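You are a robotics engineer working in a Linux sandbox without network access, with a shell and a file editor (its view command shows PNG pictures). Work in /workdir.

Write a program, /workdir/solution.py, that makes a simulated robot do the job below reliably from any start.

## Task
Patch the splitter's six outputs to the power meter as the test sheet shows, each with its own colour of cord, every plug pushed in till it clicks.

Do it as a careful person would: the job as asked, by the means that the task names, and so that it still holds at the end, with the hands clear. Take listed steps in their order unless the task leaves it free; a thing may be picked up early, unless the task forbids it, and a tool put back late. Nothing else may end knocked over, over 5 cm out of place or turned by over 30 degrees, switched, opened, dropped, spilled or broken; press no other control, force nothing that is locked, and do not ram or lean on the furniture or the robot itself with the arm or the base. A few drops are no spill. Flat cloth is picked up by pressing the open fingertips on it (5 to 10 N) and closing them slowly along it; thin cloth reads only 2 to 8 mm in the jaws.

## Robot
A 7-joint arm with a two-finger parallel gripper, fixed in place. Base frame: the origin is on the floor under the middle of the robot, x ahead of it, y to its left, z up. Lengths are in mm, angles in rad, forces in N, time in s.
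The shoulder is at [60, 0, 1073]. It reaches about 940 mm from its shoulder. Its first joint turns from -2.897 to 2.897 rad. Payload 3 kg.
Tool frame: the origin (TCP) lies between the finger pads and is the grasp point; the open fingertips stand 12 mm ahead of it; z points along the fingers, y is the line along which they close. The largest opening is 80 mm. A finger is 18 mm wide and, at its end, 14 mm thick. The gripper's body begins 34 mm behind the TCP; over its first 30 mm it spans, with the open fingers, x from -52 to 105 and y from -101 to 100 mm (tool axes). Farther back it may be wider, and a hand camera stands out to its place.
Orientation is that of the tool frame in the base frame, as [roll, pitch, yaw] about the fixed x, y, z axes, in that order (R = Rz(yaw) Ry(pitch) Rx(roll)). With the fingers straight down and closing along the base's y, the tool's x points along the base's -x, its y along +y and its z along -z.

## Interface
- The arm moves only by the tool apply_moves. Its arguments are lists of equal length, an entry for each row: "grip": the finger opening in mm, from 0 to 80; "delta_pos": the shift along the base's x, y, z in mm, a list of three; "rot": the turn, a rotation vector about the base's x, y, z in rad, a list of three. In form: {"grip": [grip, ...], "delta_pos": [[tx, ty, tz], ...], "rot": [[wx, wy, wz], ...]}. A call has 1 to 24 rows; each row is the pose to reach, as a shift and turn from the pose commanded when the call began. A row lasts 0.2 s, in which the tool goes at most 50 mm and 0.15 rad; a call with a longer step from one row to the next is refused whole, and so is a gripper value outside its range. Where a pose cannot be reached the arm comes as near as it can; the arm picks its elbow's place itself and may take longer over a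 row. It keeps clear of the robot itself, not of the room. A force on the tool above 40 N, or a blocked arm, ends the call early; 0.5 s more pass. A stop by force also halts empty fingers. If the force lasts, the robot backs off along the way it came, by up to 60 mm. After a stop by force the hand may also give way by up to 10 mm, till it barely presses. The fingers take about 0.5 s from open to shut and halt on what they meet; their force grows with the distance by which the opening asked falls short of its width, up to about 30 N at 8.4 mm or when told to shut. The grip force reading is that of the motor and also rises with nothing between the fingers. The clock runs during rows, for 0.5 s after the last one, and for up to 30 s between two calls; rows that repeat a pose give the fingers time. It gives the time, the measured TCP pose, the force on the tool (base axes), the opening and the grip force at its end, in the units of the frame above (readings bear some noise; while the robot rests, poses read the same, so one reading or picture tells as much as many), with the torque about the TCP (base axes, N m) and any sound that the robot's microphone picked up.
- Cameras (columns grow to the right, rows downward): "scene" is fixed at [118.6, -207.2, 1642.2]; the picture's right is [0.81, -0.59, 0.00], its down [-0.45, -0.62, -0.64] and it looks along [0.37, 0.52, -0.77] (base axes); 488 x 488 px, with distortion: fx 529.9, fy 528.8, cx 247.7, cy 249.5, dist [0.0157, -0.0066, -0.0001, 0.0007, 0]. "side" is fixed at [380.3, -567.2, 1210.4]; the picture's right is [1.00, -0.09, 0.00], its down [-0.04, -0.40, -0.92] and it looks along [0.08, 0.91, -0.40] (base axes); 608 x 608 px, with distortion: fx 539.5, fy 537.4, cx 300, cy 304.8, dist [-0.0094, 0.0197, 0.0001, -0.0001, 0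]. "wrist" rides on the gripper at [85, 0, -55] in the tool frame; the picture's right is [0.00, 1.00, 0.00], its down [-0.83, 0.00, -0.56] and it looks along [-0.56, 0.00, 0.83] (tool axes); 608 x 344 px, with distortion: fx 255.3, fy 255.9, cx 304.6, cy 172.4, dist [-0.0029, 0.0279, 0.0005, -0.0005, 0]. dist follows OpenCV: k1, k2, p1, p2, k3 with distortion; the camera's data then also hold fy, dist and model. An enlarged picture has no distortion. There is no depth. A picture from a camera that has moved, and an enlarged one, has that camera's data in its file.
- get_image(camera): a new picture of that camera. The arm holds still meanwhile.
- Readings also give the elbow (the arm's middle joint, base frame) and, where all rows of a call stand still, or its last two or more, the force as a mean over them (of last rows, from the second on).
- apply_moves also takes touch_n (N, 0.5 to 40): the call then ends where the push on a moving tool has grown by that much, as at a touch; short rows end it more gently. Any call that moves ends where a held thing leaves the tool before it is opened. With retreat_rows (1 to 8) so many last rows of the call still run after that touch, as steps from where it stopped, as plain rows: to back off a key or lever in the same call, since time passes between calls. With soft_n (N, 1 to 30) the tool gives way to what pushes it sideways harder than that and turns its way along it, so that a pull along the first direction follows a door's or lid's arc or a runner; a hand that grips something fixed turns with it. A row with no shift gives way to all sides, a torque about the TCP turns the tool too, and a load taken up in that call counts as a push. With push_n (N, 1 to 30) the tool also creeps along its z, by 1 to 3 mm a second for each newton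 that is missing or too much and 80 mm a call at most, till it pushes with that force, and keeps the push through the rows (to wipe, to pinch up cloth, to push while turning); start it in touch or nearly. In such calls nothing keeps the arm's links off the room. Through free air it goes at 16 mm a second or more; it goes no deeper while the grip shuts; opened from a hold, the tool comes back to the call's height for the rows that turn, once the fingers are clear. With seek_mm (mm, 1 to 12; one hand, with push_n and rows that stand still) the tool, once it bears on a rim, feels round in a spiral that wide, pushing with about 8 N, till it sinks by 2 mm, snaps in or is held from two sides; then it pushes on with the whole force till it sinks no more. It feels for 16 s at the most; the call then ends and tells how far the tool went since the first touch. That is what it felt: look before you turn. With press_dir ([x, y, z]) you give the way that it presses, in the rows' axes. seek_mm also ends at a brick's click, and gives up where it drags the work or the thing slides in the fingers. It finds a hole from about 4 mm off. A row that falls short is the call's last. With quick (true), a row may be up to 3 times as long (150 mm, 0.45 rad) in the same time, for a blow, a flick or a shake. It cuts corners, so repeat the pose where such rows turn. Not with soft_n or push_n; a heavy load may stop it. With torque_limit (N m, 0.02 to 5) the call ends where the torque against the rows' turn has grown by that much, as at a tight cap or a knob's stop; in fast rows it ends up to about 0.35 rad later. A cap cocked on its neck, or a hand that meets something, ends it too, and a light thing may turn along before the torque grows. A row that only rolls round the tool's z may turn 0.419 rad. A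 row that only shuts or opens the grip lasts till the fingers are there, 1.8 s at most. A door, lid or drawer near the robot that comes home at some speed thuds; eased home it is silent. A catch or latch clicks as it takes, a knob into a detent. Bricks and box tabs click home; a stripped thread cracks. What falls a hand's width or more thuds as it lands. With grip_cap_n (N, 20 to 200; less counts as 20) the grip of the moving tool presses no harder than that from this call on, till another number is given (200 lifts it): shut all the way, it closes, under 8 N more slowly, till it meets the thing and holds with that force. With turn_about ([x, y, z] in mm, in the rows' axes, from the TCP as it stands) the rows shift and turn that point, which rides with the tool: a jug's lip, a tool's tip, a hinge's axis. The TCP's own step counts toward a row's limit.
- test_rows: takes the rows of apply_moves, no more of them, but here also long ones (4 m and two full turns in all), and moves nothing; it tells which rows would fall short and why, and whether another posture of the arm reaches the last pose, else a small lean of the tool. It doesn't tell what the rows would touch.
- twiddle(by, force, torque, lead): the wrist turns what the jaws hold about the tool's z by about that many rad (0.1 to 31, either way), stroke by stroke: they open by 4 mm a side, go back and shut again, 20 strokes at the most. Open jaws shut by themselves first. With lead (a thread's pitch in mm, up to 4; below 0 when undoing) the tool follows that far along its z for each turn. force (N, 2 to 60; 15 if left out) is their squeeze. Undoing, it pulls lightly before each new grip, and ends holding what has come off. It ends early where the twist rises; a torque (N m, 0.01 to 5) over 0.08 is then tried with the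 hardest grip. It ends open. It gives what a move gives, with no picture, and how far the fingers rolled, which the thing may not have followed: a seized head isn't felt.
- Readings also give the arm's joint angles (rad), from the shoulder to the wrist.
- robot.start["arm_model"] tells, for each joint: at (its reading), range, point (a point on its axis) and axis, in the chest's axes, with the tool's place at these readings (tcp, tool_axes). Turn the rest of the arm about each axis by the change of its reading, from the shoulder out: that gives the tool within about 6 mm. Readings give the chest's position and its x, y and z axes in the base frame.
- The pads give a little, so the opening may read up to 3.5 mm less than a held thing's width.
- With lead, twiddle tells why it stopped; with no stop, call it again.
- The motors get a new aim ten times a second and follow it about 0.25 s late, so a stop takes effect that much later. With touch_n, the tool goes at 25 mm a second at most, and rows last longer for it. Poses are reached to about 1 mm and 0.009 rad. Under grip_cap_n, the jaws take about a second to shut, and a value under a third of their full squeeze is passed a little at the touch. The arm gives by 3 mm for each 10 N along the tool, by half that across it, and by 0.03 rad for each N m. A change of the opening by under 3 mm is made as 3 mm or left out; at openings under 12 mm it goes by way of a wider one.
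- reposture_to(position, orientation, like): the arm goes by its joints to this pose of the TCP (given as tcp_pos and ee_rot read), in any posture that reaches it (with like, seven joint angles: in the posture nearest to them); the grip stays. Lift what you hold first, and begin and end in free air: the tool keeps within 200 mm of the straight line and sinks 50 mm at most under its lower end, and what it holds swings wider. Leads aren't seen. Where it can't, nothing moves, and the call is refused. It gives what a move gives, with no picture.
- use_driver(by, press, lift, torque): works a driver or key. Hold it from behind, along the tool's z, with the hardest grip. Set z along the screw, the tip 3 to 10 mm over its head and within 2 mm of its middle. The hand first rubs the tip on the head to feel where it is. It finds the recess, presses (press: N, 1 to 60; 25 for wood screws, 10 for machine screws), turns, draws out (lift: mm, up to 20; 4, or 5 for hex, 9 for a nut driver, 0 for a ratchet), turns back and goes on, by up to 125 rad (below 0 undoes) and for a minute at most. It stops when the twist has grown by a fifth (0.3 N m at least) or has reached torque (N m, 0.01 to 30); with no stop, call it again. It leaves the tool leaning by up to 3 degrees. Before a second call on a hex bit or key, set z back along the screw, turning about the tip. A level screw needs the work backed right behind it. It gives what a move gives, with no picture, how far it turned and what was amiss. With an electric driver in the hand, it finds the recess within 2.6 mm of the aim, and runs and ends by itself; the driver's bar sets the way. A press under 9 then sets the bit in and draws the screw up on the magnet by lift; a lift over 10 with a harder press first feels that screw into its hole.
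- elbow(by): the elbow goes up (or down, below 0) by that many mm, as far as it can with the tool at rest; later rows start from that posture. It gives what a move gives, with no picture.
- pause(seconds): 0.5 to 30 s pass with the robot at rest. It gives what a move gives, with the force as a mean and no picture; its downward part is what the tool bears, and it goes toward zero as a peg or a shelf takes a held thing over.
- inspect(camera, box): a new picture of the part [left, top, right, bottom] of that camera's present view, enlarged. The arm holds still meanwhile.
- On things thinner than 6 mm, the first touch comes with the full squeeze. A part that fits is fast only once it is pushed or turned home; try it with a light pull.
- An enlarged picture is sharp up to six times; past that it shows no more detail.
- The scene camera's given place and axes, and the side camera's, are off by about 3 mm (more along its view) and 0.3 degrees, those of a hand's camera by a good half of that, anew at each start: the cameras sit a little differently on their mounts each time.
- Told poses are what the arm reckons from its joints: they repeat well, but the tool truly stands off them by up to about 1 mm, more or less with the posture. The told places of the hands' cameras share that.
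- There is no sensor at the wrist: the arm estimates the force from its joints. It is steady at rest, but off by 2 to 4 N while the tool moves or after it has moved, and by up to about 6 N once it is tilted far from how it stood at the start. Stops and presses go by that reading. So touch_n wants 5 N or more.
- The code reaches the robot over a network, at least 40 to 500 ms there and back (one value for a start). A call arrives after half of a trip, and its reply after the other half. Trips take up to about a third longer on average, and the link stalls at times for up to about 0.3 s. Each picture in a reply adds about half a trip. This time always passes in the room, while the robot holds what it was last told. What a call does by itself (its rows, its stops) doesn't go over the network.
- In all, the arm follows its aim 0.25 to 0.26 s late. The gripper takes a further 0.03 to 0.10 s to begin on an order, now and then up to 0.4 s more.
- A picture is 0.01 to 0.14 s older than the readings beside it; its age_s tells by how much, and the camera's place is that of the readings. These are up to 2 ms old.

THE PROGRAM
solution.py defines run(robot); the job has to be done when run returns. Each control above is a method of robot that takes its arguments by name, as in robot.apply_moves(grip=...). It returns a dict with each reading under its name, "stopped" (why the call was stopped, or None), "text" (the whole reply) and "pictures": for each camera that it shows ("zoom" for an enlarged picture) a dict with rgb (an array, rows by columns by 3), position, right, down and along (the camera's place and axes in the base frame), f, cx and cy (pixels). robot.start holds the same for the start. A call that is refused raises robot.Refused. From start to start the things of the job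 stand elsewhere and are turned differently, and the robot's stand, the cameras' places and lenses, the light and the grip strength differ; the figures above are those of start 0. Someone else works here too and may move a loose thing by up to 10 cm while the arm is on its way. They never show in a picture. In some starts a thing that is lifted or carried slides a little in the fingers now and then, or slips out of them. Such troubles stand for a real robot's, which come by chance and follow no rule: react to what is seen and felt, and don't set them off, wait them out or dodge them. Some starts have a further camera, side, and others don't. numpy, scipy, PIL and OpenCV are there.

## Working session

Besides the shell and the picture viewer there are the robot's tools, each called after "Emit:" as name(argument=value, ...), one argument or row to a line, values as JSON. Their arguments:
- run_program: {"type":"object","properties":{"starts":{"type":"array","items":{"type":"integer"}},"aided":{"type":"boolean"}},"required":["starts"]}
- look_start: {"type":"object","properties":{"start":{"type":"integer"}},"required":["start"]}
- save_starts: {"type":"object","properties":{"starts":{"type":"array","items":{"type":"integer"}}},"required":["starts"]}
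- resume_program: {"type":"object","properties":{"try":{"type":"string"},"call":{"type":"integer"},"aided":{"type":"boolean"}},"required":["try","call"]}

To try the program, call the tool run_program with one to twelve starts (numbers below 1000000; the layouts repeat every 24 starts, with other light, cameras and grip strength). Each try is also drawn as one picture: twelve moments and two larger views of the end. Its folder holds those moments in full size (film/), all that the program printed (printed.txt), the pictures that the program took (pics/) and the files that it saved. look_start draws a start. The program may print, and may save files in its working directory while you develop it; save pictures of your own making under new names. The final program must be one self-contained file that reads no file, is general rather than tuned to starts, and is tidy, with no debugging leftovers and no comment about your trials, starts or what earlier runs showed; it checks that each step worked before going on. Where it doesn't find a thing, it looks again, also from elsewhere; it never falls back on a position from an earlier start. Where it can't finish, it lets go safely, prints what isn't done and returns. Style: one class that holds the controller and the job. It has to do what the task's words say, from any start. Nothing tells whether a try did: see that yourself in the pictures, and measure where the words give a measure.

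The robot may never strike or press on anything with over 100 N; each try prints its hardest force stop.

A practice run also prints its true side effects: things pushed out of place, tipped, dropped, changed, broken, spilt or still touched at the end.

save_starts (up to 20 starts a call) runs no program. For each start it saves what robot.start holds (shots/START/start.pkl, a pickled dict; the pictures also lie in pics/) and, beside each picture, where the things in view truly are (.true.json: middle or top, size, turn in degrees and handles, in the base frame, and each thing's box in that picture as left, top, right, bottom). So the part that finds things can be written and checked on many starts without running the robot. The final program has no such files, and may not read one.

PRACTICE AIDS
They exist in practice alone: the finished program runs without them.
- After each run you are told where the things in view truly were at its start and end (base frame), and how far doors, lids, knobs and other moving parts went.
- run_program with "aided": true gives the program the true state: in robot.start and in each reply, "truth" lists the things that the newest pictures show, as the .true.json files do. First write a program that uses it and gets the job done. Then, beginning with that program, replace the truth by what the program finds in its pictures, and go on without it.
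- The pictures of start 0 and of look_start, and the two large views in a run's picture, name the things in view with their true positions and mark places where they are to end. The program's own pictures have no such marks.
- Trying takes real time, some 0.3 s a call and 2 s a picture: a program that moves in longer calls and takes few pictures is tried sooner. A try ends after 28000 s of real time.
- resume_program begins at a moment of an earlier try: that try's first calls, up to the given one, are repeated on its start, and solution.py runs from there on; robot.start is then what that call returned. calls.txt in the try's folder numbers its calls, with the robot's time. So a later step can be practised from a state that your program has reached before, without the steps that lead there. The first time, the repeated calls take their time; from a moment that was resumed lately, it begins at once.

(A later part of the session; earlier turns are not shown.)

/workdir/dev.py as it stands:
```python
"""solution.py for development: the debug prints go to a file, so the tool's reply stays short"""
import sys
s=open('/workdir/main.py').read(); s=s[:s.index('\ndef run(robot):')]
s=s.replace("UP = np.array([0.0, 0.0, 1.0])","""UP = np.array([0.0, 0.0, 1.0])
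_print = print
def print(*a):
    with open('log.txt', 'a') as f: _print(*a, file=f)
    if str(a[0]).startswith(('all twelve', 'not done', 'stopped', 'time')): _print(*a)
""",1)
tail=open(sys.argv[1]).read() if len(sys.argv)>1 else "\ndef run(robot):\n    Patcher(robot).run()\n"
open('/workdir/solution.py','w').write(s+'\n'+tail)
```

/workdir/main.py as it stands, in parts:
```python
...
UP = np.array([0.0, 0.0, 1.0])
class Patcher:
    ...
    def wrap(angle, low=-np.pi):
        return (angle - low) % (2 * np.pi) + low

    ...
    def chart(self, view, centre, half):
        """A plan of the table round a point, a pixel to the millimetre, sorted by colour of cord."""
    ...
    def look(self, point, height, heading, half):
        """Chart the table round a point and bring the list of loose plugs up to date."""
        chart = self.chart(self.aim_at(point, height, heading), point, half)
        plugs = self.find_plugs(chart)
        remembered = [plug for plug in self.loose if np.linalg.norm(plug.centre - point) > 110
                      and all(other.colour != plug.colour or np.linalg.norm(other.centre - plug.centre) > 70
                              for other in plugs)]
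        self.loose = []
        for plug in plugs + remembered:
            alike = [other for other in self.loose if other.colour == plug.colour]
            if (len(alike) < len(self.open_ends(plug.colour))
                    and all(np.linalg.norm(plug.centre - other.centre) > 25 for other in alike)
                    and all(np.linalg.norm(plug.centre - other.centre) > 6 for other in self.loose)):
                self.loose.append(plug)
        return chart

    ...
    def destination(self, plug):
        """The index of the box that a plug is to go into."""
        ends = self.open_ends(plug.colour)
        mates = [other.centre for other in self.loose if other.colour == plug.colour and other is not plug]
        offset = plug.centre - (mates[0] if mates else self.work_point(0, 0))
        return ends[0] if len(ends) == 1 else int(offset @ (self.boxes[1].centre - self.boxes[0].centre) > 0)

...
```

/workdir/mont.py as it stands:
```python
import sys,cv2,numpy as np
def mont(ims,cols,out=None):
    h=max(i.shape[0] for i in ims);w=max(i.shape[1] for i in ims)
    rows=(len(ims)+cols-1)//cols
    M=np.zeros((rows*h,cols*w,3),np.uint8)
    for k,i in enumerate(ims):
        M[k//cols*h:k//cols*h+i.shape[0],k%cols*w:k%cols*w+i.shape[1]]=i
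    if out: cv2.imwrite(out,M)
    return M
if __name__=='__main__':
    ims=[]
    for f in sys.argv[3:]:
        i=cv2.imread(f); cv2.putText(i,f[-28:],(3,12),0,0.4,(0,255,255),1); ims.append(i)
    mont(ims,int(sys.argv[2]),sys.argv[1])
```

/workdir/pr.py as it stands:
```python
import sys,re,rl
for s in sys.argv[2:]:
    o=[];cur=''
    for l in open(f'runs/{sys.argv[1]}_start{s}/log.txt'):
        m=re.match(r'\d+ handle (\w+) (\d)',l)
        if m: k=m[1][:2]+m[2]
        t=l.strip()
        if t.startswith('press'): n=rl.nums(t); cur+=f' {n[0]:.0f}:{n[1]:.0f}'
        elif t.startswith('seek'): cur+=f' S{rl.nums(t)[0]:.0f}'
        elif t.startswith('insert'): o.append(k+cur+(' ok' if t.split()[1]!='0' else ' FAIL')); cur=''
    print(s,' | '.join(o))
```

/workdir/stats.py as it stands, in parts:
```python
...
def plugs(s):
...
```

```bash
cd /workdir && cat off.py exp.py rk.py t7.py | head -150; ls runs/032_start48 runs/032_start48/film; python3 lg.py 032 48 | cut -c1-330 | head -60
```

```text
"""offline helpers: a Patcher that looks at saved pictures"""
import json,pickle,glob,cv2,numpy as np,time
from types import SimpleNamespace as NS
from scipy.spatial.transform import Rotation
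import main
def data(f):
    d=json.load(open(f[:-4]+'.json')); d['rgb']=cv2.imread(f)[...,::-1].copy(); return d
def mk():
    st=pickle.load(open('shots/0/start.pkl','rb')); return main.Patcher(NS(start=st,Refused=Exception))
def see(P,f,grip=80):
    d=data(f)
    if 'dist' in d:
        A=np.array([d['right'],d['down'],d['along']]); T=np.array([[0,1,0],[-.829,0,-.559],[-.559,0,.829]])
        R=Rotation.from_matrix(A.T@T); P.note(dict(tcp_pos=np.array(d['position'])-R.apply(P.CAMERA),ee_rot=R.as_euler('xyz'),force=[0,0,0],grip_width=grip))
    return P.develop(d)

def run(robot):
    P = Patcher(robot)
    P.locate_boxes(); P.calibrate_mount()
    P.sheet = {'blue': (0, 2), 'orange': (1, 0), 'green': (2, 4), 'brown': (3, 1), 'red': (4, 5), 'yellow': (5, 3)}
    P.survey()
    def truth(plug, tag):
        r = robot.get_image(camera='wrist')
        ts = [t for t in r['truth'] if t['name'] == plug.colour + ' plug']
        t = min(ts, key=lambda t: np.linalg.norm(np.array(t['centre']) - plug.centre))
        _print(tag, plug.colour, plug.centre[:2].round(), round(np.degrees(plug.heading)), 'dyaw', round(np.degrees(P.wrap(plug.heading - np.radians(t['yaw'] + 90)))), t['foot_top_z'], t['tilt'])
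        u, v = P.project(P.develop(r['pictures']['wrist']), plug.centre)
        P.picture([u - 100, v - 56, u + 100, v + 56])
    def roll(plug, d, H, sign):
        piece = plug.cord[d // 5 - 1]; lean = np.radians(15); floor = P.tip_drop(lean)
        H = np.radians(H)
        P.grip = 18.0
        P.come_over(P.at_height(piece.point, floor), piece.heading, lean)
        h = P.lower(piece.point, piece.heading, lean); P.set_grip(0.0)
        top = P.at_height(piece.point + P.ahead(piece.heading) * d * 0.4, d + 42)
        P.move(top, step=10)
        P.move(top, H + sign * np.pi / 2)
        P.picture()
        P.move(P.at_height(top - P.ahead(H) * 8, d + 22), step=5)
        P.move(P.at_height(top - P.ahead(H) * (d * 0.7 + 10), d * 0.7), step=5)
        P.move(P.at_height(top - P.ahead(H) * (d + 20), floor + 6), step=5)
        P.set_grip(20.0); P.rise()
        _print(' roll', d, round(np.degrees(H)), sign, 'h', round(h, 1))
        plug.centre = P.at_height(top - P.ahead(H) * 20, 4)
    for colour, near, steps in CASES:
        plug = P.examine(min((p for p in P.loose if p.colour == colour), key=lambda p: np.linalg.norm(p.centre[:2] - near)))
        if plug is None: continue
        truth(plug, 'before')
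        for step in steps:
            roll(plug, *step)
            plug = P.examine(plug)
            if plug is None: break
            truth(plug, 'after')
        if plug is not None and P.accessible(plug.centre, plug.heading):
            P.plug_in(plug)
    _print(P.plugged)
CASES = [('blue', (417, 668), [(70, 60, -1), (70, 40, -1)]), ('brown', (441, -31), [(55, 0, -1), (55, 0, -1)]), ('orange', (313, 573), [(85, 10, 1), (85, 10, 1)])]
"""rk.py RUN...: what each rake / relay did to its plug (distance from face, angle to the face's normal)"""
import sys,re,glob,rl,numpy as np
for run in sys.argv[1:]:
  for d in sorted(glob.glob(f'runs/{run}_start*')):
    s=d.split('start')[1]; P=rl.load(run,s); L=open(d+'/log.txt').read().split('\n'); ev=[]
    for l in L:
        m=re.match(r'(\d+) handle (\w+) (\d) \[\s*(\S+)\s+(\S+)\s*\] (\S+) .*direct (\w+) crossed (\w+)',l)
        if m:
            c=np.array([float(m[4]),float(m[5]),744]); ev.append(dict(t=int(m[1]),k=m[2][:2]+m[3],gap=P.box_gap(c[None])[0],a=np.degrees(P.wrap(np.radians(float(m[6]))-P.work_heading())),D=m[7]=='True',X=m[8]=='True',act='',h=''))
        elif ev and l.startswith('  rake'): n=rl.nums(l); ev[-1]['act']=f'RAKE d{n[0]:.0f} s{n[-1]:.0f}'
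        elif ev and l.startswith('  relay'): n=rl.nums(l); ev[-1]['act']=f'rel d{n[0]:.0f} sk{n[5]:.0f} l{n[6]:.0f}'
        elif ev and l.startswith('  height'): ev[-1]['h']=l.split()[1]
    o=[]
    for i,e in enumerate(ev):
        if e['act'] and not e['D'] and e['t']<1300:
            n=next((f for f in ev[i+1:] if f['k']==e['k']),None)
            o.append(f"{e['k']} {e['gap']:.0f}/{e['a']:.0f} {e['act']} h{e['h']} > "+(f"{n['gap']:.0f}/{n['a']:.0f}{'D'*n['D']}{'X'*n['X']}" if n else '?'))
    print(s,' | '.join(o))
import rl,re,cv2,numpy as np,off,sys
from mont import mont
from types import SimpleNamespace as NS
ims=[]
for a in sys.argv[1:]:
    run,s,n=a.split(':'); P=rl.load(run,s,9999)
    fs=[f for f in P.pics[4:] if abs(off.data(f)['along'][2]+np.cos(np.radians(49)))<0.02 and 900<off.data(f)['position'][2]<930 and P.times[rl.num(f)]>300]
    for f in fs[-int(n):]:
        v=off.see(P,f); end=int(np.argmin([np.linalg.norm(b.centre-v.eye) for b in P.boxes])); b=P.boxes[end]
        b=P.fit_row(v,b.centre,b.heading)
        g=P.rectify(v,v.rgb,b.centre+[0,0,4]-P.right(b.heading)*110+P.ahead(b.heading)*10,P.right(b.heading)/2.8,-P.ahead(b.heading)/2.8,(616,130))
        im=np.clip(g[...,::-1]*1.2,0,255).astype(np.uint8).copy(); im[28,::6]=(255,0,255); cv2.putText(im,f'{s} t{P.times[rl.num(f)]:.0f} {b.score:.0f}',(2,12),0,0.45,(0,255,255),1); ims.append(im)
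mont(ims,2,'v/a.png')
runs/032_start48:
calls.txt
film
film.png
log.txt
pics
printed.txt
solution.py

runs/032_start48/film:
00_0s.png
01_39s.png
02_69s.png
03_105s.png
04_159s.png
05_203s.png
06_285s.png
07_360s.png
08_506s.png
09_701s.png
10_782s.png
11_899s.png
box [622.1 526.5 784.1] -1.2 20.2 |box [601.5 245 783.6] -13 16.9 |proud 26.4 ((-38), (21)) |remeasured [640.3 531.1 781.3] -4.2 22 moved 18 |proud 12.4 None |S0 |
88 red0 (591,532,88) .99 t0 |R20 c95 at [591 512] 328 sk-120 to [505 510] 216 |R80 c115 at [591 452] 331 sk-120 to [457 475] 216 |R195 c153 at [585 338] 332 sk-120 to [336 375] 332 |h1.1 w0 |
136 gre0 (576,658,59) .99 t0 |R20 c31 at [567 642] 39 sk-20 to [524 613] 51 |h0.8 w0.7 |@ 158 the held thing left the tool; the commanded pose is [1, 0, 2] |no red [581 -65 743] |
168 gre1 (532,94,-92) .93 t0 |R-3 c30 at [532 91] 88 sk-180 to [431 61] 81 |h3.3 w7.9 |
198 red1 (558,52,-55) .99 t0 |R75 c49 at [515 112] -35 sk20 to [439 72] -24 |h0.6 w0 |
226 red1 (511,50,-9) .98 t1 |R20 c27 at [492 53] -9 sk0 to [491 13] -9 |h-0.2 w5 |
263 red0 (493,480,27) .99 t1 D |pick high 3.9 7.9  |insert 1 -0.3 z 0.2 |OK |
298 bro0 (334,526,135) .95 t0 X |R45 c62 at [364 493] 154 sk40 lean 8 to [287 462] 81 |h0.2 w2 |no yellow [340 502 744] |
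332 bro0 (288,505,83) .92 t1 D |pick high 4.1 7.9  |seek -0.1 |insert 1 -0.1 z 0.6 |OK |
388 ora0 (325,562,58) .99 t0 D |pick high 3.7 7.9  |insert 1 -2.6 z -0.3 |OK |no yellow [369 324 744] |
438 gre0 (531,630,54) .99 t1 D |pick deep -0.5 7.9  |seek -1.4 |insert 1 -0.6 z 0.3 |OK |
487 blu1 (436,129,-88) .98 t0 D |pick high 3.1 7.9  |insert 1 -0.6 z 0.3 |OK |
529 yel1 (397,145,-92) .98 t0 D |pick high 3.6 7.9  |insert 1 0.1 z 0.3 |OK |
567 red1 (518,16,-56) .99 t2 D |pick deep 5.3 7.9  |insert 1 -0.1 z -0.3 |OK |
614 blu0 (436,726,90) .98 t0 D |
635 blu0 (436,726,89) .98 t1 D |R-3 c0 at [436 729] 89 sk0 to [416 699] 81 |h3.7 w7.9 |
660 blu0 (418,716,96) .98 t2 D |pick deep 0.3 7.9  |insert 1 0.1 z 0 |OK |
712 ora1 (387,95,-94) .98 t0 D |pick deep 0.2 7.9  |insert 1 -0.1 z 0.1 |OK |
759 gre1 (429,56,-101) .99 t1 D |pick deep 0.2 7.9  |insert 1 -0.1 z -0.6 |OK |
801 bro1 (471,9,-83) .98 t0 D |pick deep 0.4 7.9  |insert 1 -0.1 z 0 |OK |
850 yel0 (303,724,104) .98 t0 D |@ 862 passed its limit at 40 N (the [0, -0, 1] |pick deep 0.2 7.9  |insert 1 -0 z 0.5 |OK |remeasured [641.9 533.2 782.6] -5 10.9 moved 19.5 |remeasured [601.4 245.7 782.2] -12.9 9.1 moved 0.8 |all twelve plugs are seated |time 899
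```

View /workdir/start0/pics/000_scene.png

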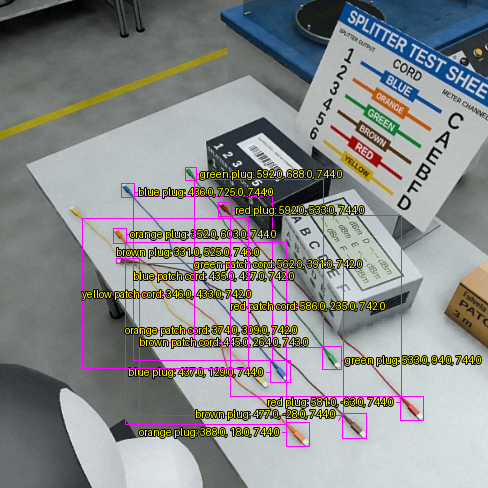

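```bash
cd /workdir && grep -h "@" runs/032_*/log.txt | grep -v "None stopped" | awk '{$2="";print}' | cut -c1-60 | sed 's/\[[-0-9., ]*\]//' | sort | uniq -c | sort -rn | head; python3 rk.py 032 | cut -c1-700; python3 pr.py 032 48 49 | cut -c1-900
```

```text
     69 @  snap None 
      8 @  snap stopped in row 3: it sank and bears again, or is hel
      3 @  pop None 
      1 @  thud, thud None 
      1 @  pop stopped in row 1: the force on the tool changed by as
48 re0 49/97 rel d195 sk-120 l27 h1.1 > 143/36D | gr0 73/68 rel d20 sk-20 l27 h0.8 > 116/63D | gr1 47/-83 rel d-3 sk-180 l27 h3.3 > 157/-92D | re1 69/-46 rel d75 sk20 l27 h0.6 > 92/-0 | re1 92/-0 rel d20 sk0 l27 h-0.2 > 116/-47D | br0 305/144 rel d45 sk40 l8 h0.2 > 350/92D
49 bl1 48/-88 rel d60 sk60 l27 h1.3 > 206/-41DX | re1 100/-99 rel d60 sk60 l27 h0.9 > 114/-76 | gr0 65/79 rel d265 sk0 l27 h0.2 > 103/45D | re0 33/74 rel d95 sk-40 l27 h-0.1 > ? | re1 114/-76 rel d-3 sk0 l27 h3.9 > 133/-91D | br1 95/-54 rel d-3 sk-180 l27 h3.8 > 185/115 | bl1 166/-30 rel d20 sk0 l27 h0.2 > 169/-15D | br1 185/115 rel d-3 sk-180 l27 h3.7 > 107/-74 | br0 207/73 rel d-3 sk0 l27 h3.9 > ? | br1 107/-74 rel d-3 sk0 l8 h3.9 > ?
51 gr1 89/-98 rel d20 sk60 l27 h5.8 > 87/-96 | gr1 87/-96 rel d20 sk60 l27 h5.7 > 87/-96 | bl0 60/78 rel d20 sk-60 l27 h5.9 > 60/77 | bl0 60/77 rel d20 sk-60 l27 h5.8 > 61/78 | gr1 87/-96 rel d25 sk60 l27 h4.2 > 86/-97 | bl0 61/78 rel d20 sk-60 l27 h6.0 > 63/78 | bl0 63/78 RAKE d65 s105 h1.1 > 142/42D | gr1 86/-97 RAKE d65 s88 h0.5 > 135/-75D | gr0 65/80 RAKE d220 s220 h0.5 > 84/46 | gr0 84/46 RAKE d50 s48 h0.1 > 114/43D | re0 198/51 rel d20 sk0 l27 h2.1 > 256/73D
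53 bl1 74/-76 rel d40 sk20 l27 h1.6 > 155/-74D | gr1 42/-90 rel d65 sk60 l27 h1.8 > 97/-61D | gr0 69/90 rel d-3 sk0 l8 h4.1 > 106/51D | bl0 96/80 rel d255 sk-20 l27 h1.6 > 99/54 | bl0 99/54 rel d115 sk40 l27 h1.6 > 178/-15X | bl0 178/-15 rel d55 sk-20 l8 h1.9 > 143/65D | re0 122/95 rel d25 sk0 l27 h1.3 > 121/124X | re0 121/124 rel d20 sk-20 l8 h1.2 > 123/131 | re0 123/131 rel d-3 sk0 l27 h3.3 > 126/130D
54 gr0 34/-89 rel d50 sk60 l27 h1.0 > 114/-30D | re0 84/77 rel d50 sk-20 l27 h0.4 > 144/99D | ye0 189/-97 rel d20 sk20 l27 h2.7 > 135/-80X | re1 156/111 rel d205 sk0 l27 h0.3 > 185/-60D | ye0 135/-80 rel d50 sk60 l27 h0.0 > 107/113 | ye0 107/113 rel d45 sk-120 l27 h-0.1 > 113/175 | ye0 113/175 rel d155 sk0 l8 h0.2 > 134/73 | bl0 152/92 rel d70 sk0 l27 h-0.2 > 168/88 | bl0 168/88 rel d-3 sk0 l27 h3.6 > 204/100D | ye0 134/73 rel d40 sk-20 l27 h-0.0 > 158/122D | gr1 139/115 rel d20 sk-20 l27 h-0.0 > 143/109 | gr1 143/109 rel d30 sk-20 l27 h0.1 > 60/89
55 bl1 36/-91 RAKE d110 s165 h0.7 > 121/-42D | ye0 85/77 RAKE d50 s59 h2.0 > 164/99X | gr0 34/69 rel d80 sk-40 l27 h0.3 > 95/68 | bl0 120/60 rel d20 sk-40 l27 h2.4 > 112/59 | ye0 164/99 rel d-3 sk-180 l27 h3.9 > 132/76X | gr0 95/68 rel d20 sk0 l27 h0.0 > 103/44D | bl0 112/59 rel d20 sk-40 l27 h1.5 > 102/48 | ye1 157/-100 rel d-3 sk-180 l27 h3.9 > 162/-102X | bl0 102/48 rel d20 sk-40 l27 h1.2 > 95/55 | ye0 132/76 rel d70 sk0 l27 h2.2 > 132/74 | ye1 162/-102 rel d-3 sk-180 l27 h4.5 > 188/-96X | ye0 132/74 rel d70 sk0 l27 h2.7 > 139/72X | bl0 95/55 RAKE d55 s79 h-0.1 > 145/68 | br0 161/79 rel d-3 sk0 l27 h3.1 > 183/64D | ye0 139/72 rel d20 sk-20 l27 h1.6 > 189/87DX | ye1 188/-96 rel d-3 sk-180 
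57 re0 50/91 rel d115 sk-60 l27 h1.0 > ? | gr1 30/-88 rel d155 sk60 l27 h0.7 > 198/4D | gr0 60/56 rel d20 sk-60 l27 h4.9 > 186/-14X | bl1 127/81 rel d55 sk0 l27 h0.5 > 197/56DX | gr0 186/-14 rel d20 sk0 l27 h0.2 > 175/20D | bl0 168/34 rel d50 sk0 l27 h0.1 > 228/16X | bl0 228/16 rel d30 sk0 l27 h0.2 > 250/15 | bl0 250/15 rel d60 sk40 l27 h0.1 > 264/37D | ye0 185/88 rel d55 sk-40 l27 h-0.0 > 290/-29D
59 re0 62/83 rel d95 sk-40 l27 h-0.7 > 165/17DX | gr1 48/-89 rel d-3 sk-180 l27 h3.6 > 185/-77D | gr0 53/83 rel d50 sk-40 l27 h-0.3 > 128/77 | gr0 128/77 rel d20 sk0 l27 h0.1 > 123/72D | re1 144/-78 rel d135 sk0 l27 h-0.2 > 170/-28DX
48 re0 -7:7 -5:8 -3:8 ok | br0 -7:7 -6:11 -5:13 -4:15 S-0 ok | or0 -6:5 -5:6 -4:8 -3:12 -2:12 1:11 3:11 ok | gr0 -7:8 -6:12 -6:14 -4:15 S-1 ok | bl1 -4:2 -4:5 -2:7 -0:7 1:7 ok | ye1 -5:5 -4:10 -3:12 -0:11 ok | re1 -6:8 -5:12 -3:12 -1:11 ok | bl0 -5:2 -3:5 -2:7 -0:7 -0:6 1:6 ok | or1 -4:4 -3:6 -3:8 -0:10 2:9 ok | gr1 -6:5 -5:8 -3:12 -2:12 1:11 ok | br1 -5:4 -3:7 -2:8 0:8 2:8 ok | ye0 -6:7 -5:10 -3:10 -1:10 ok
49 bl1 -6:6 -5:8 -2:8 ok | gr0 -7:6 -5:9 -3:9 -1:9 ok | re1 -5:4 -4:7 -4:8 -1:9 0:10 ok
```

```bash
cd /workdir && for s in 49 51 53 55; do tail -2 runs/032_start$s/log.txt | tr '\n' ' ' | cut -c1-200; echo; done; for s in 54 57 59; do tail -2 runs/032_start$s/log.txt | tr '\n' ' ' | cut -c1-200; echo; done; cat runs/036_start4/solution.py | tail -60 | cut -c1-200
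```

```text
not done: the blue plug at output 1, the orange plug at output 2, the orange plug at channel A, the green plug at channel E, the brown plug at output 4, the brown plug at channel B, the red plug at ou

all twelve plugs are seated time 895 

all twelve plugs are seated time 983 

all twelve plugs are seated time 1396 

not done: the green plug at channel E, the red plug at channel F, the yellow plug at output 6 time 4609 

not done: the blue plug at channel C, the green plug at output 3, the green plug at channel E, the brown plug at channel B, the red plug at output 5, the red plug at channel F, the yellow plug at outp

not done: the yellow plug at output 6 time 2514 

            self.locate_boxes()
            self.calibrate_mount()
            self.read_sheet()
            self.make_room()
            self.patch_all()
        except (RuntimeError, self.robot.Refused) as trouble:
            print('stopped:', trouble)
            if len(self.boxes) == 2 and self.grip == 0:
                self.put_down()
        self.rise()
        undone = [self.name(colour, end) for colour in self.sheet for end in self.open_ends(colour)]
        print('all twelve plugs are seated' if self.sheet and not undone else 'not done: ' + (', '.join(undone) or 'all'))
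        print('time', round(self.reply['time']))  # DBG



def run(robot):
    P = Patcher(robot)
    P.locate_boxes(); P.calibrate_mount()
    P.sheet = {'blue': (0, 2), 'orange': (1, 0), 'green': (2, 4), 'brown': (3, 1), 'red': (4, 5), 'yellow': (5, 3)}
    P.survey()
    P.holding = lambda: 6.2 < P.reply['grip_width'] < 9.4
    def truth(plug, tag):
        r = robot.get_image(camera='wrist')
        ts = [t for t in r['truth'] if t['name'] == plug.colour + ' plug']
        t = min(ts, key=lambda t: np.linalg.norm(np.array(t['centre']) - plug.centre))
        _print(tag, plug.colour, plug.centre[:2].round(), round(np.degrees(plug.heading)), 'dyaw', round(np.degrees(P.wrap(plug.heading - np.radians(t['yaw'] + 90)))), t['foot_top_z'])
        u, v = P.project(P.develop(r['pictures']['wrist']), plug.centre)
        P.picture([u - 50, v - 28, u + 50, v + 28])
    def rub(plug, d, travel):
        piece = plug.cord[d // 5 - 1]
        point = piece.point + P.ahead(piece.heading) * 2.6 - P.right(piece.heading) * travel / 4
        P.grip = 0.0
        P.come_over(P.at_height(point, P.tip_drop(P.LEAN)), piece.heading, P.LEAN)
        h = P.lower(point, piece.heading, P.LEAN)
        start = P.pos
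        P.rows(np.outer(np.linspace(0, 1, 7).tolist() + [1], P.right(piece.heading) * travel) - UP * 0.7)
        _print(' rub', d, travel, 'h', round(h, 1), 'went', round((P.pos - start) @ P.right(piece.heading), 1), P.force)
        P.rise()
    def tilt(plug, angle):
        P.grip = 20.0
        lean = np.radians(5)
        P.come_over(P.at_height(plug.centre, P.tip_drop(lean)), plug.heading, lean)
        P.lower(plug.centre + P.ahead(plug.heading) * 4, plug.heading, lean, 2.0)
        w = P.set_grip(0.0)
        a = np.radians(angle); top = 101 * abs(np.sin(a)) - 32 * np.cos(a) + 6
        shares = np.linspace(0.1, 1, 10)
        P.rows(np.outer(np.minimum(shares * 1.3, 1), UP * (P.table + top - P.pos[2])), np.outer(shares, P.ahead(plug.heading) * a))
        P.set_grip(30.0)
        _print(' tilt', angle, 'w', w, 'top', round(top), P.reply.get('heard'))
        P.rows(np.outer(shares, UP * 70), np.outer(shares, -P.ahead(plug.heading) * a))
    for colour, near, steps in CASES:
        plug = P.examine(min((p for p in P.loose if p.colour == colour), key=lambda p: np.linalg.norm(p.centre[:2] - near)))
        truth(plug, 'before')
        for step in steps:
            (rub if len(step) == 2 else tilt)(plug, *step)
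            plug = P.examine(plug)
            if plug is None: break
            truth(plug, 'after')
CASES = [('blue', (417, 668), [(30, 5), (30, 5), (30, -7), (20, 8), (20, -10), (15, 11)]), ('orange', (344, -23), [(55,), (55,), (-60,), (60,)])]
```

```bash
cd /workdir && python3 pr.py 032 51 53 54 55 57 59 | tr '|' '\n' | grep -E "S|FAIL|fail" | cut -c1-170; for s in 54 57 59; do grep -n -B9 "pop" runs/032_start$s/log.txt | grep -v press | cut -c1-150 | tail -14; done
```

```text
 br0 -8:12 -7:15 S-4 -4:14 -3:16 -0:16 ok 
 re0 -7:11 -6:14 S-2 ok 
 bl0 -7:9 -6:12 -4:13 -3:14 S-2 ok 
 gr1 -6:10 -6:13 -4:14 S-2 ok 
54 gr0 -6:9 -5:12 -4:14 S-2 -2:4 -2:13 -2:17 -0:17 2:16 ok 
 re0 -5:6 -4:11 -3:15 S2 ok 
 bl1 -8:10 -8:16 S1 2:10 4:10 ok 
 re1 -6:8 -5:11 -4:14 S1 1:9 2:13 4:14 7:16 FAIL 
 ye0 -4:-2 -2:-1 -2:2 -1:6 -0:10 2:13 3:14 S9 9:7 FAIL
 re1 -5:7 -5:11 -4:14 -2:15 S1 1:15 2:18 ok 
 ye1 -6:7 -5:10 -4:13 -2:14 S0 ok 
 or0 -5:8 -4:11 -3:15 S-0 ok 
 gr0 -7:7 -5:11 -5:15 S-2 -2:14 -2:20 -1:22 FAIL 
 ye0 -11:20 S-11 -11:9 -11:15 -8:15 -7:17 -5:16 -3:15 -1:14 3:10 5:11 7:11 FAIL
139-not there red [ 447. -335.  744.]
140-survey 684 missing 1 [('blue', 787, 129, 49, 0.95), ('brown', 573, -38, -161, 0.8), ('orange', 245, -231, -141, 0.97), ('green', 114, -553, -50, 0
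141-687 handle yellow 0 [648.5  -7.4] -127 0.78 tries 1 direct False crossed True cord 330
142-  relay d 50.0 cost 75 at [677.  33.] -60 skew 60 lean 27 to [664. 110.] -108
143-      @ 699 None stopped in row 9: the force on the tool changed by as much as was aske [0.0, -1.0, 2.0]
144-  height 0.0 width 0.0
145-      @ 703 None stopped in row 3: the force on the tool changed by as much as was aske [-3.0, -6.0, 0.0]
146-      @ 706 None stopped in row 4: the force on the tool changed by as much as was aske [-5.0, -10.0, 1.0]
147-      @ 707 None stopped in row 2: the force on the tool changed by as much as was aske [-4.0, -7.0, 0.0]
148:      @ 709 pop None [-2.0, -2.0, -0.0]
286-      @ 1998 None stopped in row 9: the force on the tool changed by as much as was aske [-11.0, 4.0, 11.0]
287-  height -0.1 width 1.1
288:      @ 2001 pop stopped in row 1: the force on the tool changed by as much as was aske [-2.0, 3.0, -1.0]
--
315-      @ 2209 None stopped in row 2: the force on the tool changed by as much as was aske [-0.0, -3.0, -2.0]
316-      @ 2210 None stopped in row 2: the force on the tool changed by as much as was aske [-1.0, -3.0, -0.0]
317-2219 handle yellow 0 [ 594.4 -207.6] -93 0.78 tries 8 direct True crossed True cord 330
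318-  pick high 3.8 0.8 table 740.4
319-2245 handle yellow 0 [ 593.2 -208.5] -93 0.76 tries 9 direct True crossed True cord 330
320-  relay d 65.0 cost 49 at [ 591. -145.] -92 skew 0 lean 27 to [ 486. -184.] -93
321-      @ 2263 None stopped in row 9: the force on the tool changed by as much as was aske [-0.0, 2.0, -0.0]
322-  height -0.2 width 1.1
323-      @ 2267 None stopped in row 2: the force on the tool changed by as much as was aske [0.0, -1.0, 1.0]
324:      @ 2269 pop None [1.0, 1.0, 0.0]
```

```bash
cd /workdir && for r in 029 030 031 033 034; do for d in runs/${r}_*; do echo "== $d"; awk '/^def run\(robot\)/{f=1} f' $d/solution.py | head -48 | cut -c1-210 > /tmp/x_$r.txt; wc -l < /tmp/x_$r.txt; break; done; done; cat /tmp/x_031.txt; tail -25 runs/031_start4/printed.txt | cut -c1-200
```

```text
== runs/029_start4
34
== runs/030_start4
29
== runs/031_start4
33
== runs/033_start14
21
== runs/034_start14
21
def run(robot):
    P = Patcher(robot)
    P.boxes = [SimpleNamespace(centre=np.array([555., 444.6, 782]), heading=np.radians(4)), SimpleNamespace(centre=np.array([573.7, 166.2, 782]), heading=np.radians(-2.5))]
    P.table = 740.0
    P.calibrate_mount()
    P.table = 740.0
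    P.sheet = {'blue': (0, 2), 'orange': (1, 0), 'green': (2, 4), 'brown': (3, 1), 'red': (4, 5), 'yellow': (5, 3)}
    box = P.boxes[0]
    plug = P.examine(SimpleNamespace(colour='blue', centre=np.array([418., 670, 744])))
    print(plug.centre, np.degrees(plug.heading))
    plug.centre = plug.centre - P.ahead(plug.heading) * 3
    held = P.pick(plug, False, [])
    z = P.pos[2] + 38
    print(held, P.pos, P.carry(box, 0))
    fit = P.fit_row(P.picture(), box.centre, box.heading, True)
    print(fit.centre.round(1), np.degrees(fit.heading), fit.score)
    P.update_box(box, fit)
    fw = P.ahead(box.heading)
    mouth = P.socket(box, 0) - fw * (held.nose + 3)
    mouth[2] = z
    end = mouth + fw * 7.7
    P.move(mouth - fw * 12, box.heading, P.LEAN, step=12)
    P.settle(mouth - fw * 4, box.heading, P.LEAN, 0.5)
    rest = P.force
    def show(tag):
        d = P.pos - end; f = rest - P.force
        print(tag, round(d @ fw, 1), round(d @ P.right(box.heading), 1), round(d[2], 1), 'F', round(f @ fw, 1), round(f @ P.right(box.heading), 1), round(f[2], 1), P.reply.get('heard'))
    P.rows(np.outer([2, 4, 5, 5], fw)); show('in')
    for k in range(9):
        P.rows([fw * 1.0, fw * 2.0, fw * 2.0]); show('press')
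        if P.reply.get('heard'): break
    fit = P.fit_row(P.picture(), box.centre, box.heading, True)
    print((P.socket(fit, 0) - P.socket(box, 0)).round(1), fit.score, P.pos, P.socket(fit, 0))
pads [ 73.6  45.6 224.2] mount [1.67 1.51 1.56]
table 738.06
[417.29021504 670.88712081 744.        ] 84.00000000000001
pick blue deep 0.3 8.2
namespace(nose=np.float64(25.13728008344435), drop=np.float64(10.777992787916332)) [417.6 667.7 755.1] True
[556.4 444.5 780.4] 4.054628782804617 28.663823724535543
in -6.9 -0.2 -0.4 F 2.3 1.2 2.0 None
press -5.7 -0.1 -0.3 F 4.0 1.2 2.6 None
press -4.7 -0.0 -0.3 F 7.5 0.4 2.1 None
press -3.9 -0.1 0.0 F 10.4 -0.1 1.8 None
press -2.9 -0.2 -0.2 F 12.1 -1.4 1.6 None
press -0.1 -0.3 -0.1 F 12.8 -1.6 1.9 snap
[-1.3  0.3  0.7] 16.003721678651438 [529.2 538.1 793. ] [548.40452147 539.54477367 781.02646712]
```

```bash
cd /workdir && cat /tmp/x_033.txt; grep -l -i "lift" runs/0[12]*/solution.py | head -0; for d in runs/0[0-2]*_start*; do if awk '/^def run\(robot\)/{f=1} f' $d/solution.py 2>/dev/null | grep -q -i -E "tip|lift"; then echo $d; fi; done
```

```text
def run(robot):
    P = Patcher(robot)
    P.locate_boxes(); P.calibrate_mount()
    for box, across, opening in ((P.boxes[0], -60, 0.0), (P.boxes[1], 0, 60.0)):
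        f = P.ahead(box.heading); z0 = box.centre[2]
        touch = P.at_height(box.centre + P.right(box.heading) * across - f * 14, 98)
        P.grip = opening
        P.come_over(touch - f * 30, box.heading, P.LEAN)
        P.move(touch - f * 30)
        P.move(touch + f * 5, step=3, touch_n=5)
        start = P.pos.copy(); rest = P.force
        def show(tag):
            fit = P.fit_row(P.picture(), box.centre + f * ((P.pos - start) @ f - 4), box.heading)
            _print(tag, 'hand', round((P.pos - start) @ f, 1), round(P.pos[2] - start[2], 1), 'F', round(P.force @ f, 1), round(P.force[2], 1),
                   'box', round((fit.centre - box.centre) @ f, 1), round((fit.centre - box.centre) @ P.right(box.heading), 1), round(fit.centre[2] - z0, 1), round(np.degrees(fit.heading - box.heading), 1), roun
        show('touch')
        for a, u in ((6, 5), (11, 11), (24, 11), (36, 11), (30, 2), (10, 2)):
            P.move(start + f * a + UP * u, step=2)
            show('step')
        P.remeasure(box)
    P.rise()
runs/015_start0
runs/023_start4
runs/024_start4
runs/025_start4
runs/027_start4
runs/029_start4
```

```bash
cd /workdir && cat /tmp/x_029.txt | tail -27; tail -22 runs/029_start4/printed.txt | cut -c1-200; python3 - <<'E'
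import cv2,glob
from mont import mont
ims=[cv2.resize(cv2.imread(f'shots/{s}/pics/000_scene.png')[100:480,40:488],None,fx=1.1,fy=1.1) for s in (2,4,14,20)]
mont(ims,2,'v/a.png')
E
```

```text
    h = box.heading
    fw = P.ahead(h)
    touch = P.at_height(box.centre + P.right(h) * 0 - fw * 14, 66)
    P.grip = 0.0
    P.come_over(touch - fw * 20, h, P.LEAN)
    P.move(touch - fw * 20)
    print('rest', P.force)
    P.move(touch + fw * 5, step=3, touch_n=5)
    start = P.pos
    P.move(start + fw * 4, step=2)
    print('pressed', (P.pos - start).round(1), P.force)
    for t in (5, 8):
        P.move(P.at_height(start + fw * 4, 96), step=5, touch_n=t)
        print('up', t, (P.pos - start).round(1), P.force, P.reply['stopped'])
        P.move(start + fw * 4, step=5, touch_n=t)
        print('down', t, (P.pos - start).round(1), P.force, P.reply['stopped'])
    P.move(P.pos - fw * 40)
    plug = P.examine(SimpleNamespace(colour='blue', centre=np.array([418., 670, 744])))
    held = P.pick(plug, False, [])
    print(P.carry(box, 0), P.insert(box, 0, held))
    start = P.pos
    for k in range(1, 6):
        P.move(start + fw * 2 + UP * 3 * k, step=1.5)
        print('lift', (P.pos - start).round(1), P.force, P.reply['torque'], P.reply['stopped'], P.reply.get('heard'), P.reply['grip_width'])
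        if k in (2, 5):
            fit = P.fit_row(P.picture(), box.centre, box.heading, True)
            print((fit.centre - box.centre).round(1), fit.score)
down 8 [-0.1  1.2  7.8] [ 0.5 -0.2 -1. ] stopped in row 3: the force on the tool changed by as much as was asked; the commanded pose now lies on the row's line, as far along as the tool got
pick blue deep 0.1 8.2
refit [-7.6  4.9  0. ] 1.5 24.1
   press -5.4 -0.8 None
   press -3.0 -1.0 None
   press -0.7 1.5 None
   press 0.4 3.2 None
   press 1.9 5.9 None
   press 2.9 8.9 None
   press 3.4 11.5 None
   press 5.3 12.0 None
   seek [9.2 0.2 0.4] None None
   press 9.6 10.8 None
insert False lateral 0.5 z 0.5
True False
lift [0.1 0.  0.4] [-1.5  3.  -8.9] [-0.08, 0.23, 0.15] None None 8.2
lift [1.  0.3 3.2] [ -4.7   2.9 -12.1] [-0.11, 0.29, 0.03] None None 8.2
[ 6.6 -0.1  0.5] 15.932285234525796
lift [2.9 0.3 8.9] [ -1.8   2.9 -12.6] [-0.1, 0.37, 0.0] None None 8.2
lift [ 3.  -0.7 12.4] [ -0.5   2.8 -12.9] [-0.13, 0.37, 0.01] None None 8.2
lift [ 4.8 -0.7 18.1] [  3.    0.2 -13.2] [-0.16, 0.2, 0.05] None None 8.2
[10.  -0.8 13.1] 16.957992556634633
```

View /workdir/v/a.png

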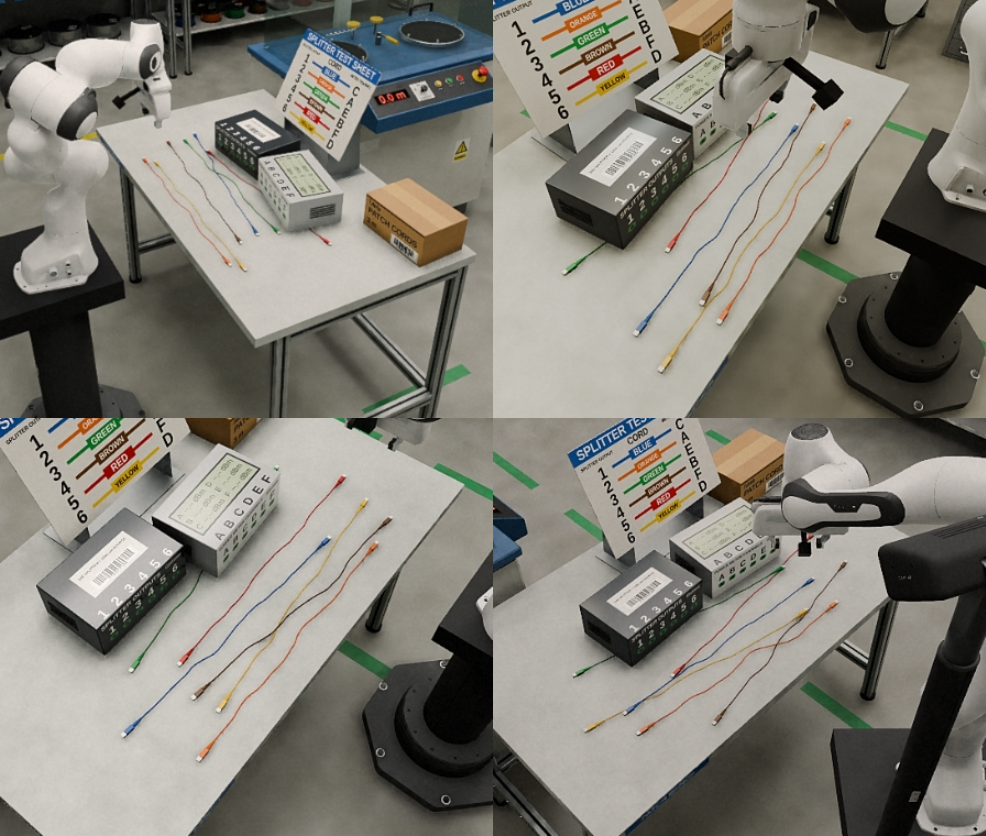

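```bash
cd /workdir && python3 t4.py 032 48 51 53 54 55 57 59 2>&1 | sed 's/ | /|/g; s/ez/e/g' | cut -c1-420
```

```text
48 re0h e+0.1 l-1.7 y+0.2 c-9|br0h e+0.2 l-1.4 y+0.2 c-9S|or0h e+0.0 l-1.0 y-0.2 c-8|gr0d e-0.9 l-2.0 y+0.1 c-10S|bl1h e-1.4 l-1.8 y+0.2 c-5|ye1h e-0.5 l-1.6 y+0.2 c-7|re1d e+0.7 l-0.6 y+0.2 c-9|bl0d e-2.2 l-2.0 y-0.0 c-4|or1d e-1.4 l-1.6 y+0.1 c-6|gr1d e-0.4 l-1.4 y+0.1 c-7|br1d e-1.1 l-1.3 y+0.0 c-6|ye0d e-1.0 l-1.6 y+0.1 c-9
51 or0h e-0.3 l-0.5 y+0.6 c-9|gr1d e-0.3 l-0.9 y+0.6 c-7|br0d e+1.1 l+0.7 y+0.2 c-12S|gr0d e-0.2 l-0.4 y+0.5 c-9|bl1h e-0.6 l-1.0 y+0.8 c-8|re0d e-0.2 l-0.5 y+0.6 c-11S|bl0d e-0.6 l-0.3 y+0.6 c-10S|ye0d e-0.1 l-0.5 y+0.6 c-9|or1d e-1.0 l-1.0 y+0.6 c-7|br1d e-1.1 l-1.1 y+0.7 c-7|re1d e-0.2 l-1.0 y+0.7 c-7|ye1d e-0.9 l-1.3 y+0.6 c-8
53 gr0d e-0.6 l-1.9 y-0.2 c-9|bl1h e+0.8 l-0.8 y+0.0 c-7|bl0h e-0.8 l-2.2 y-0.3 c-9|re0d e-0.3 l-1.5 y-0.2 c-7|gr1d e-0.4 l-1.7 y+0.0 c-10S|br1h e-0.1 l-1.3 y-0.1 c-8|ye1h e-0.6 l-1.8 y-0.1 c-8|or0d e-0.7 l-1.8 y-0.2 c-8|br0d e-0.6 l-1.6 y-0.2 c-9|re1d e-0.5 l-1.7 y-0.1 c-8|or1d e-0.7 l-1.5 y-0.2 c-7|ye0d e-0.7 l-1.6 y-0.1 c-10
54 gr0d e-0.1 l-1.1 y+0.1 c-9S|ye1h e-0.5 l-1.5 y+0.1 c-8|re0h e+0.6 l-0.5 y+0.0 c-7S|bl1h e-0.2 l-1.0 y+0.1 c-11S|br0d e-0.4 l-1.3 y-0.0 c-8|or0d e-1.0 l-1.5 y-0.0 c-8|re1d e+0.1 l-0.9 y-0.1 c-9S|bl0h e-0.7 l-1.5 y-0.2 c-5|or1d e-0.5 l-1.0 y+0.0 c-7|br1d e-1.0 l-1.3 y-0.0 c-6|ye0h e-0.3 l-1.4 y+0.0 c-3S
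55 gr1d e-0.1 l-0.8 y-0.3 c-8|bl1d e-0.4 l-1.0 y-0.1 c-8|gr0d e-0.7 l-1.3 y-0.3 c-8|or0d e-0.7 l-1.2 y-0.2 c-9|br0h e-0.1 l-0.7 y-0.2 c-8|re1d e-0.3 l-0.8 y-0.2 c-8S|re0d e-1.4 l-1.9 y-0.2 c-9|or1d e-0.5 l-0.8 y-0.2 c-7|ye1h e-0.5 l-1.1 y-0.2 c-8S|br1d e-0.5 l-1.0 y-0.2 c-8|ye0d e-0.6 l-1.3 y-0.2 c-9|bl0d e-0.7 l-1.3 y-0.2 c-7
57 bl0d e+0.5 l-0.7 y+0.3 c-8|or0d e+0.1 l-0.8 y+0.2 c-7S|gr0h e+0.2 l-0.5 y+0.3 c-9S|br0d e+0.2 l-0.4 y+0.4 c-8|or1d e+0.1 l-0.8 y+0.3 c-7
59 br0d e-0.5 l+0.3 y-0.1 c-6|gr0d e-0.6 l+0.2 y-0.2 c-7|bl1d e-0.9 l-0.4 y-0.1 c-6|bl0d e-0.6 l-0.2 y+0.2 c-7|ye0d e-0.8 l+0.0 y+0.0 c-7|re1d e-1.1 l-0.2 y-0.1 c-6|or0d e-0.5 l+0.2 y-0.1 c-6|or1d e-0.6 l-0.1 y+0.0 c-6|ye1d e-1.1 l-0.1 y-0.0 c-7|gr1d e-1.1 l+0.0 y-0.0 c-8|br1d e-0.6 l+0.1 y+0.0 c-6|re0h e-0.8 l+0.2 y+2.2 c-7|re1h e+0.3 l+1.2 y+0.1 c-11|ye0h e+0.4 l+1.5 y+0.2 c-18S
```

```bash
cd /workdir && cat > ed.py <<'E'
"""tiny editor for main.py"""
s=open('/workdir/main.py').read()
def rep(a,b):
    global s
    assert s.count(a)==1,(s.count(a),a)
    s=s.replace(a,b)
def between(a,b,new):
    global s
    assert s.count(a)==1,(s.count(a),a)
    i=s.index(a); j=s.index(b,i)
    s=s[:i]+new+s[j:]
def save():
    open('/workdir/main.py','w').write(s); compile(s,'main','exec')
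E
python3 - <<'E'
from ed import *
between("    def is_credible(self","    def is_gone(",'''    def is_credible(self, plug):
        """A doubtful outline counts only where a plug is expected, or when nothing better is left."""
        misses = sum(np.linalg.norm(plug.centre - place) < 10 for place in self.misses)
        if plug.likeness < 0.95 and (self.table_margin(plug.centre) < -5 or misses > 1):
            return False
        for old in self.loose:
            distance = np.linalg.norm(old.centre - plug.centre) if old.colour == plug.colour else np.inf
            if (distance < 8 and abs(self.wrap(old.heading - plug.heading)) < 0.26
                    or distance < 120 and not old.likeness and plug.likeness > 0.78):
                return True
        return plug.likeness > self.least_likeness

''')
between("        remembered = [plug for plug in self.loose if not self.is_gone","            alike = [other",'''        kept = [plug for plug in self.loose if not self.is_gone(chart, plug) and all(
            other.colour != plug.colour or np.linalg.norm(other.centre - plug.centre) > 25 for other in chart.plugs)]
        kept.sort(key=lambda plug: -np.linalg.norm(plug.centre - point))
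        sure = [plug for plug in chart.plugs if plug.likeness > self.SURE_LIKENESS]
        self.loose = []
        for plug in sure + sorted(kept + chart.plugs[len(sure):], key=lambda plug: -min(plug.likeness, self.SURE_LIKENESS)):
''')
rep("self.mirages = []           # places where the jaws found no plug","self.misses = []            # places where a plug was sought in vain")
rep("self.mirages.append(plug.centre)","self.misses.append(plug.centre)")
rep("        self.forget(expected)\n","        self.misses.append(expected.centre)\n        self.forget(expected)\n")
rep("if (plug.colour, self.destination(plug)) in wanted\n","if (plug.colour, self.destination(plug)) in wanted - self.plugged\n")
rep("            eye = wall + right * side * 50 - forward * 60 + UP * 250\n","""            is_inner = (self.boxes[1 - end].centre - box.centre) @ right * side > 0
            eye = wall + right * side * (10 if is_inner else 50) - forward * 60 + UP * 250
""")
save()
E
python3 dev.py
```

```text
(no output)
```

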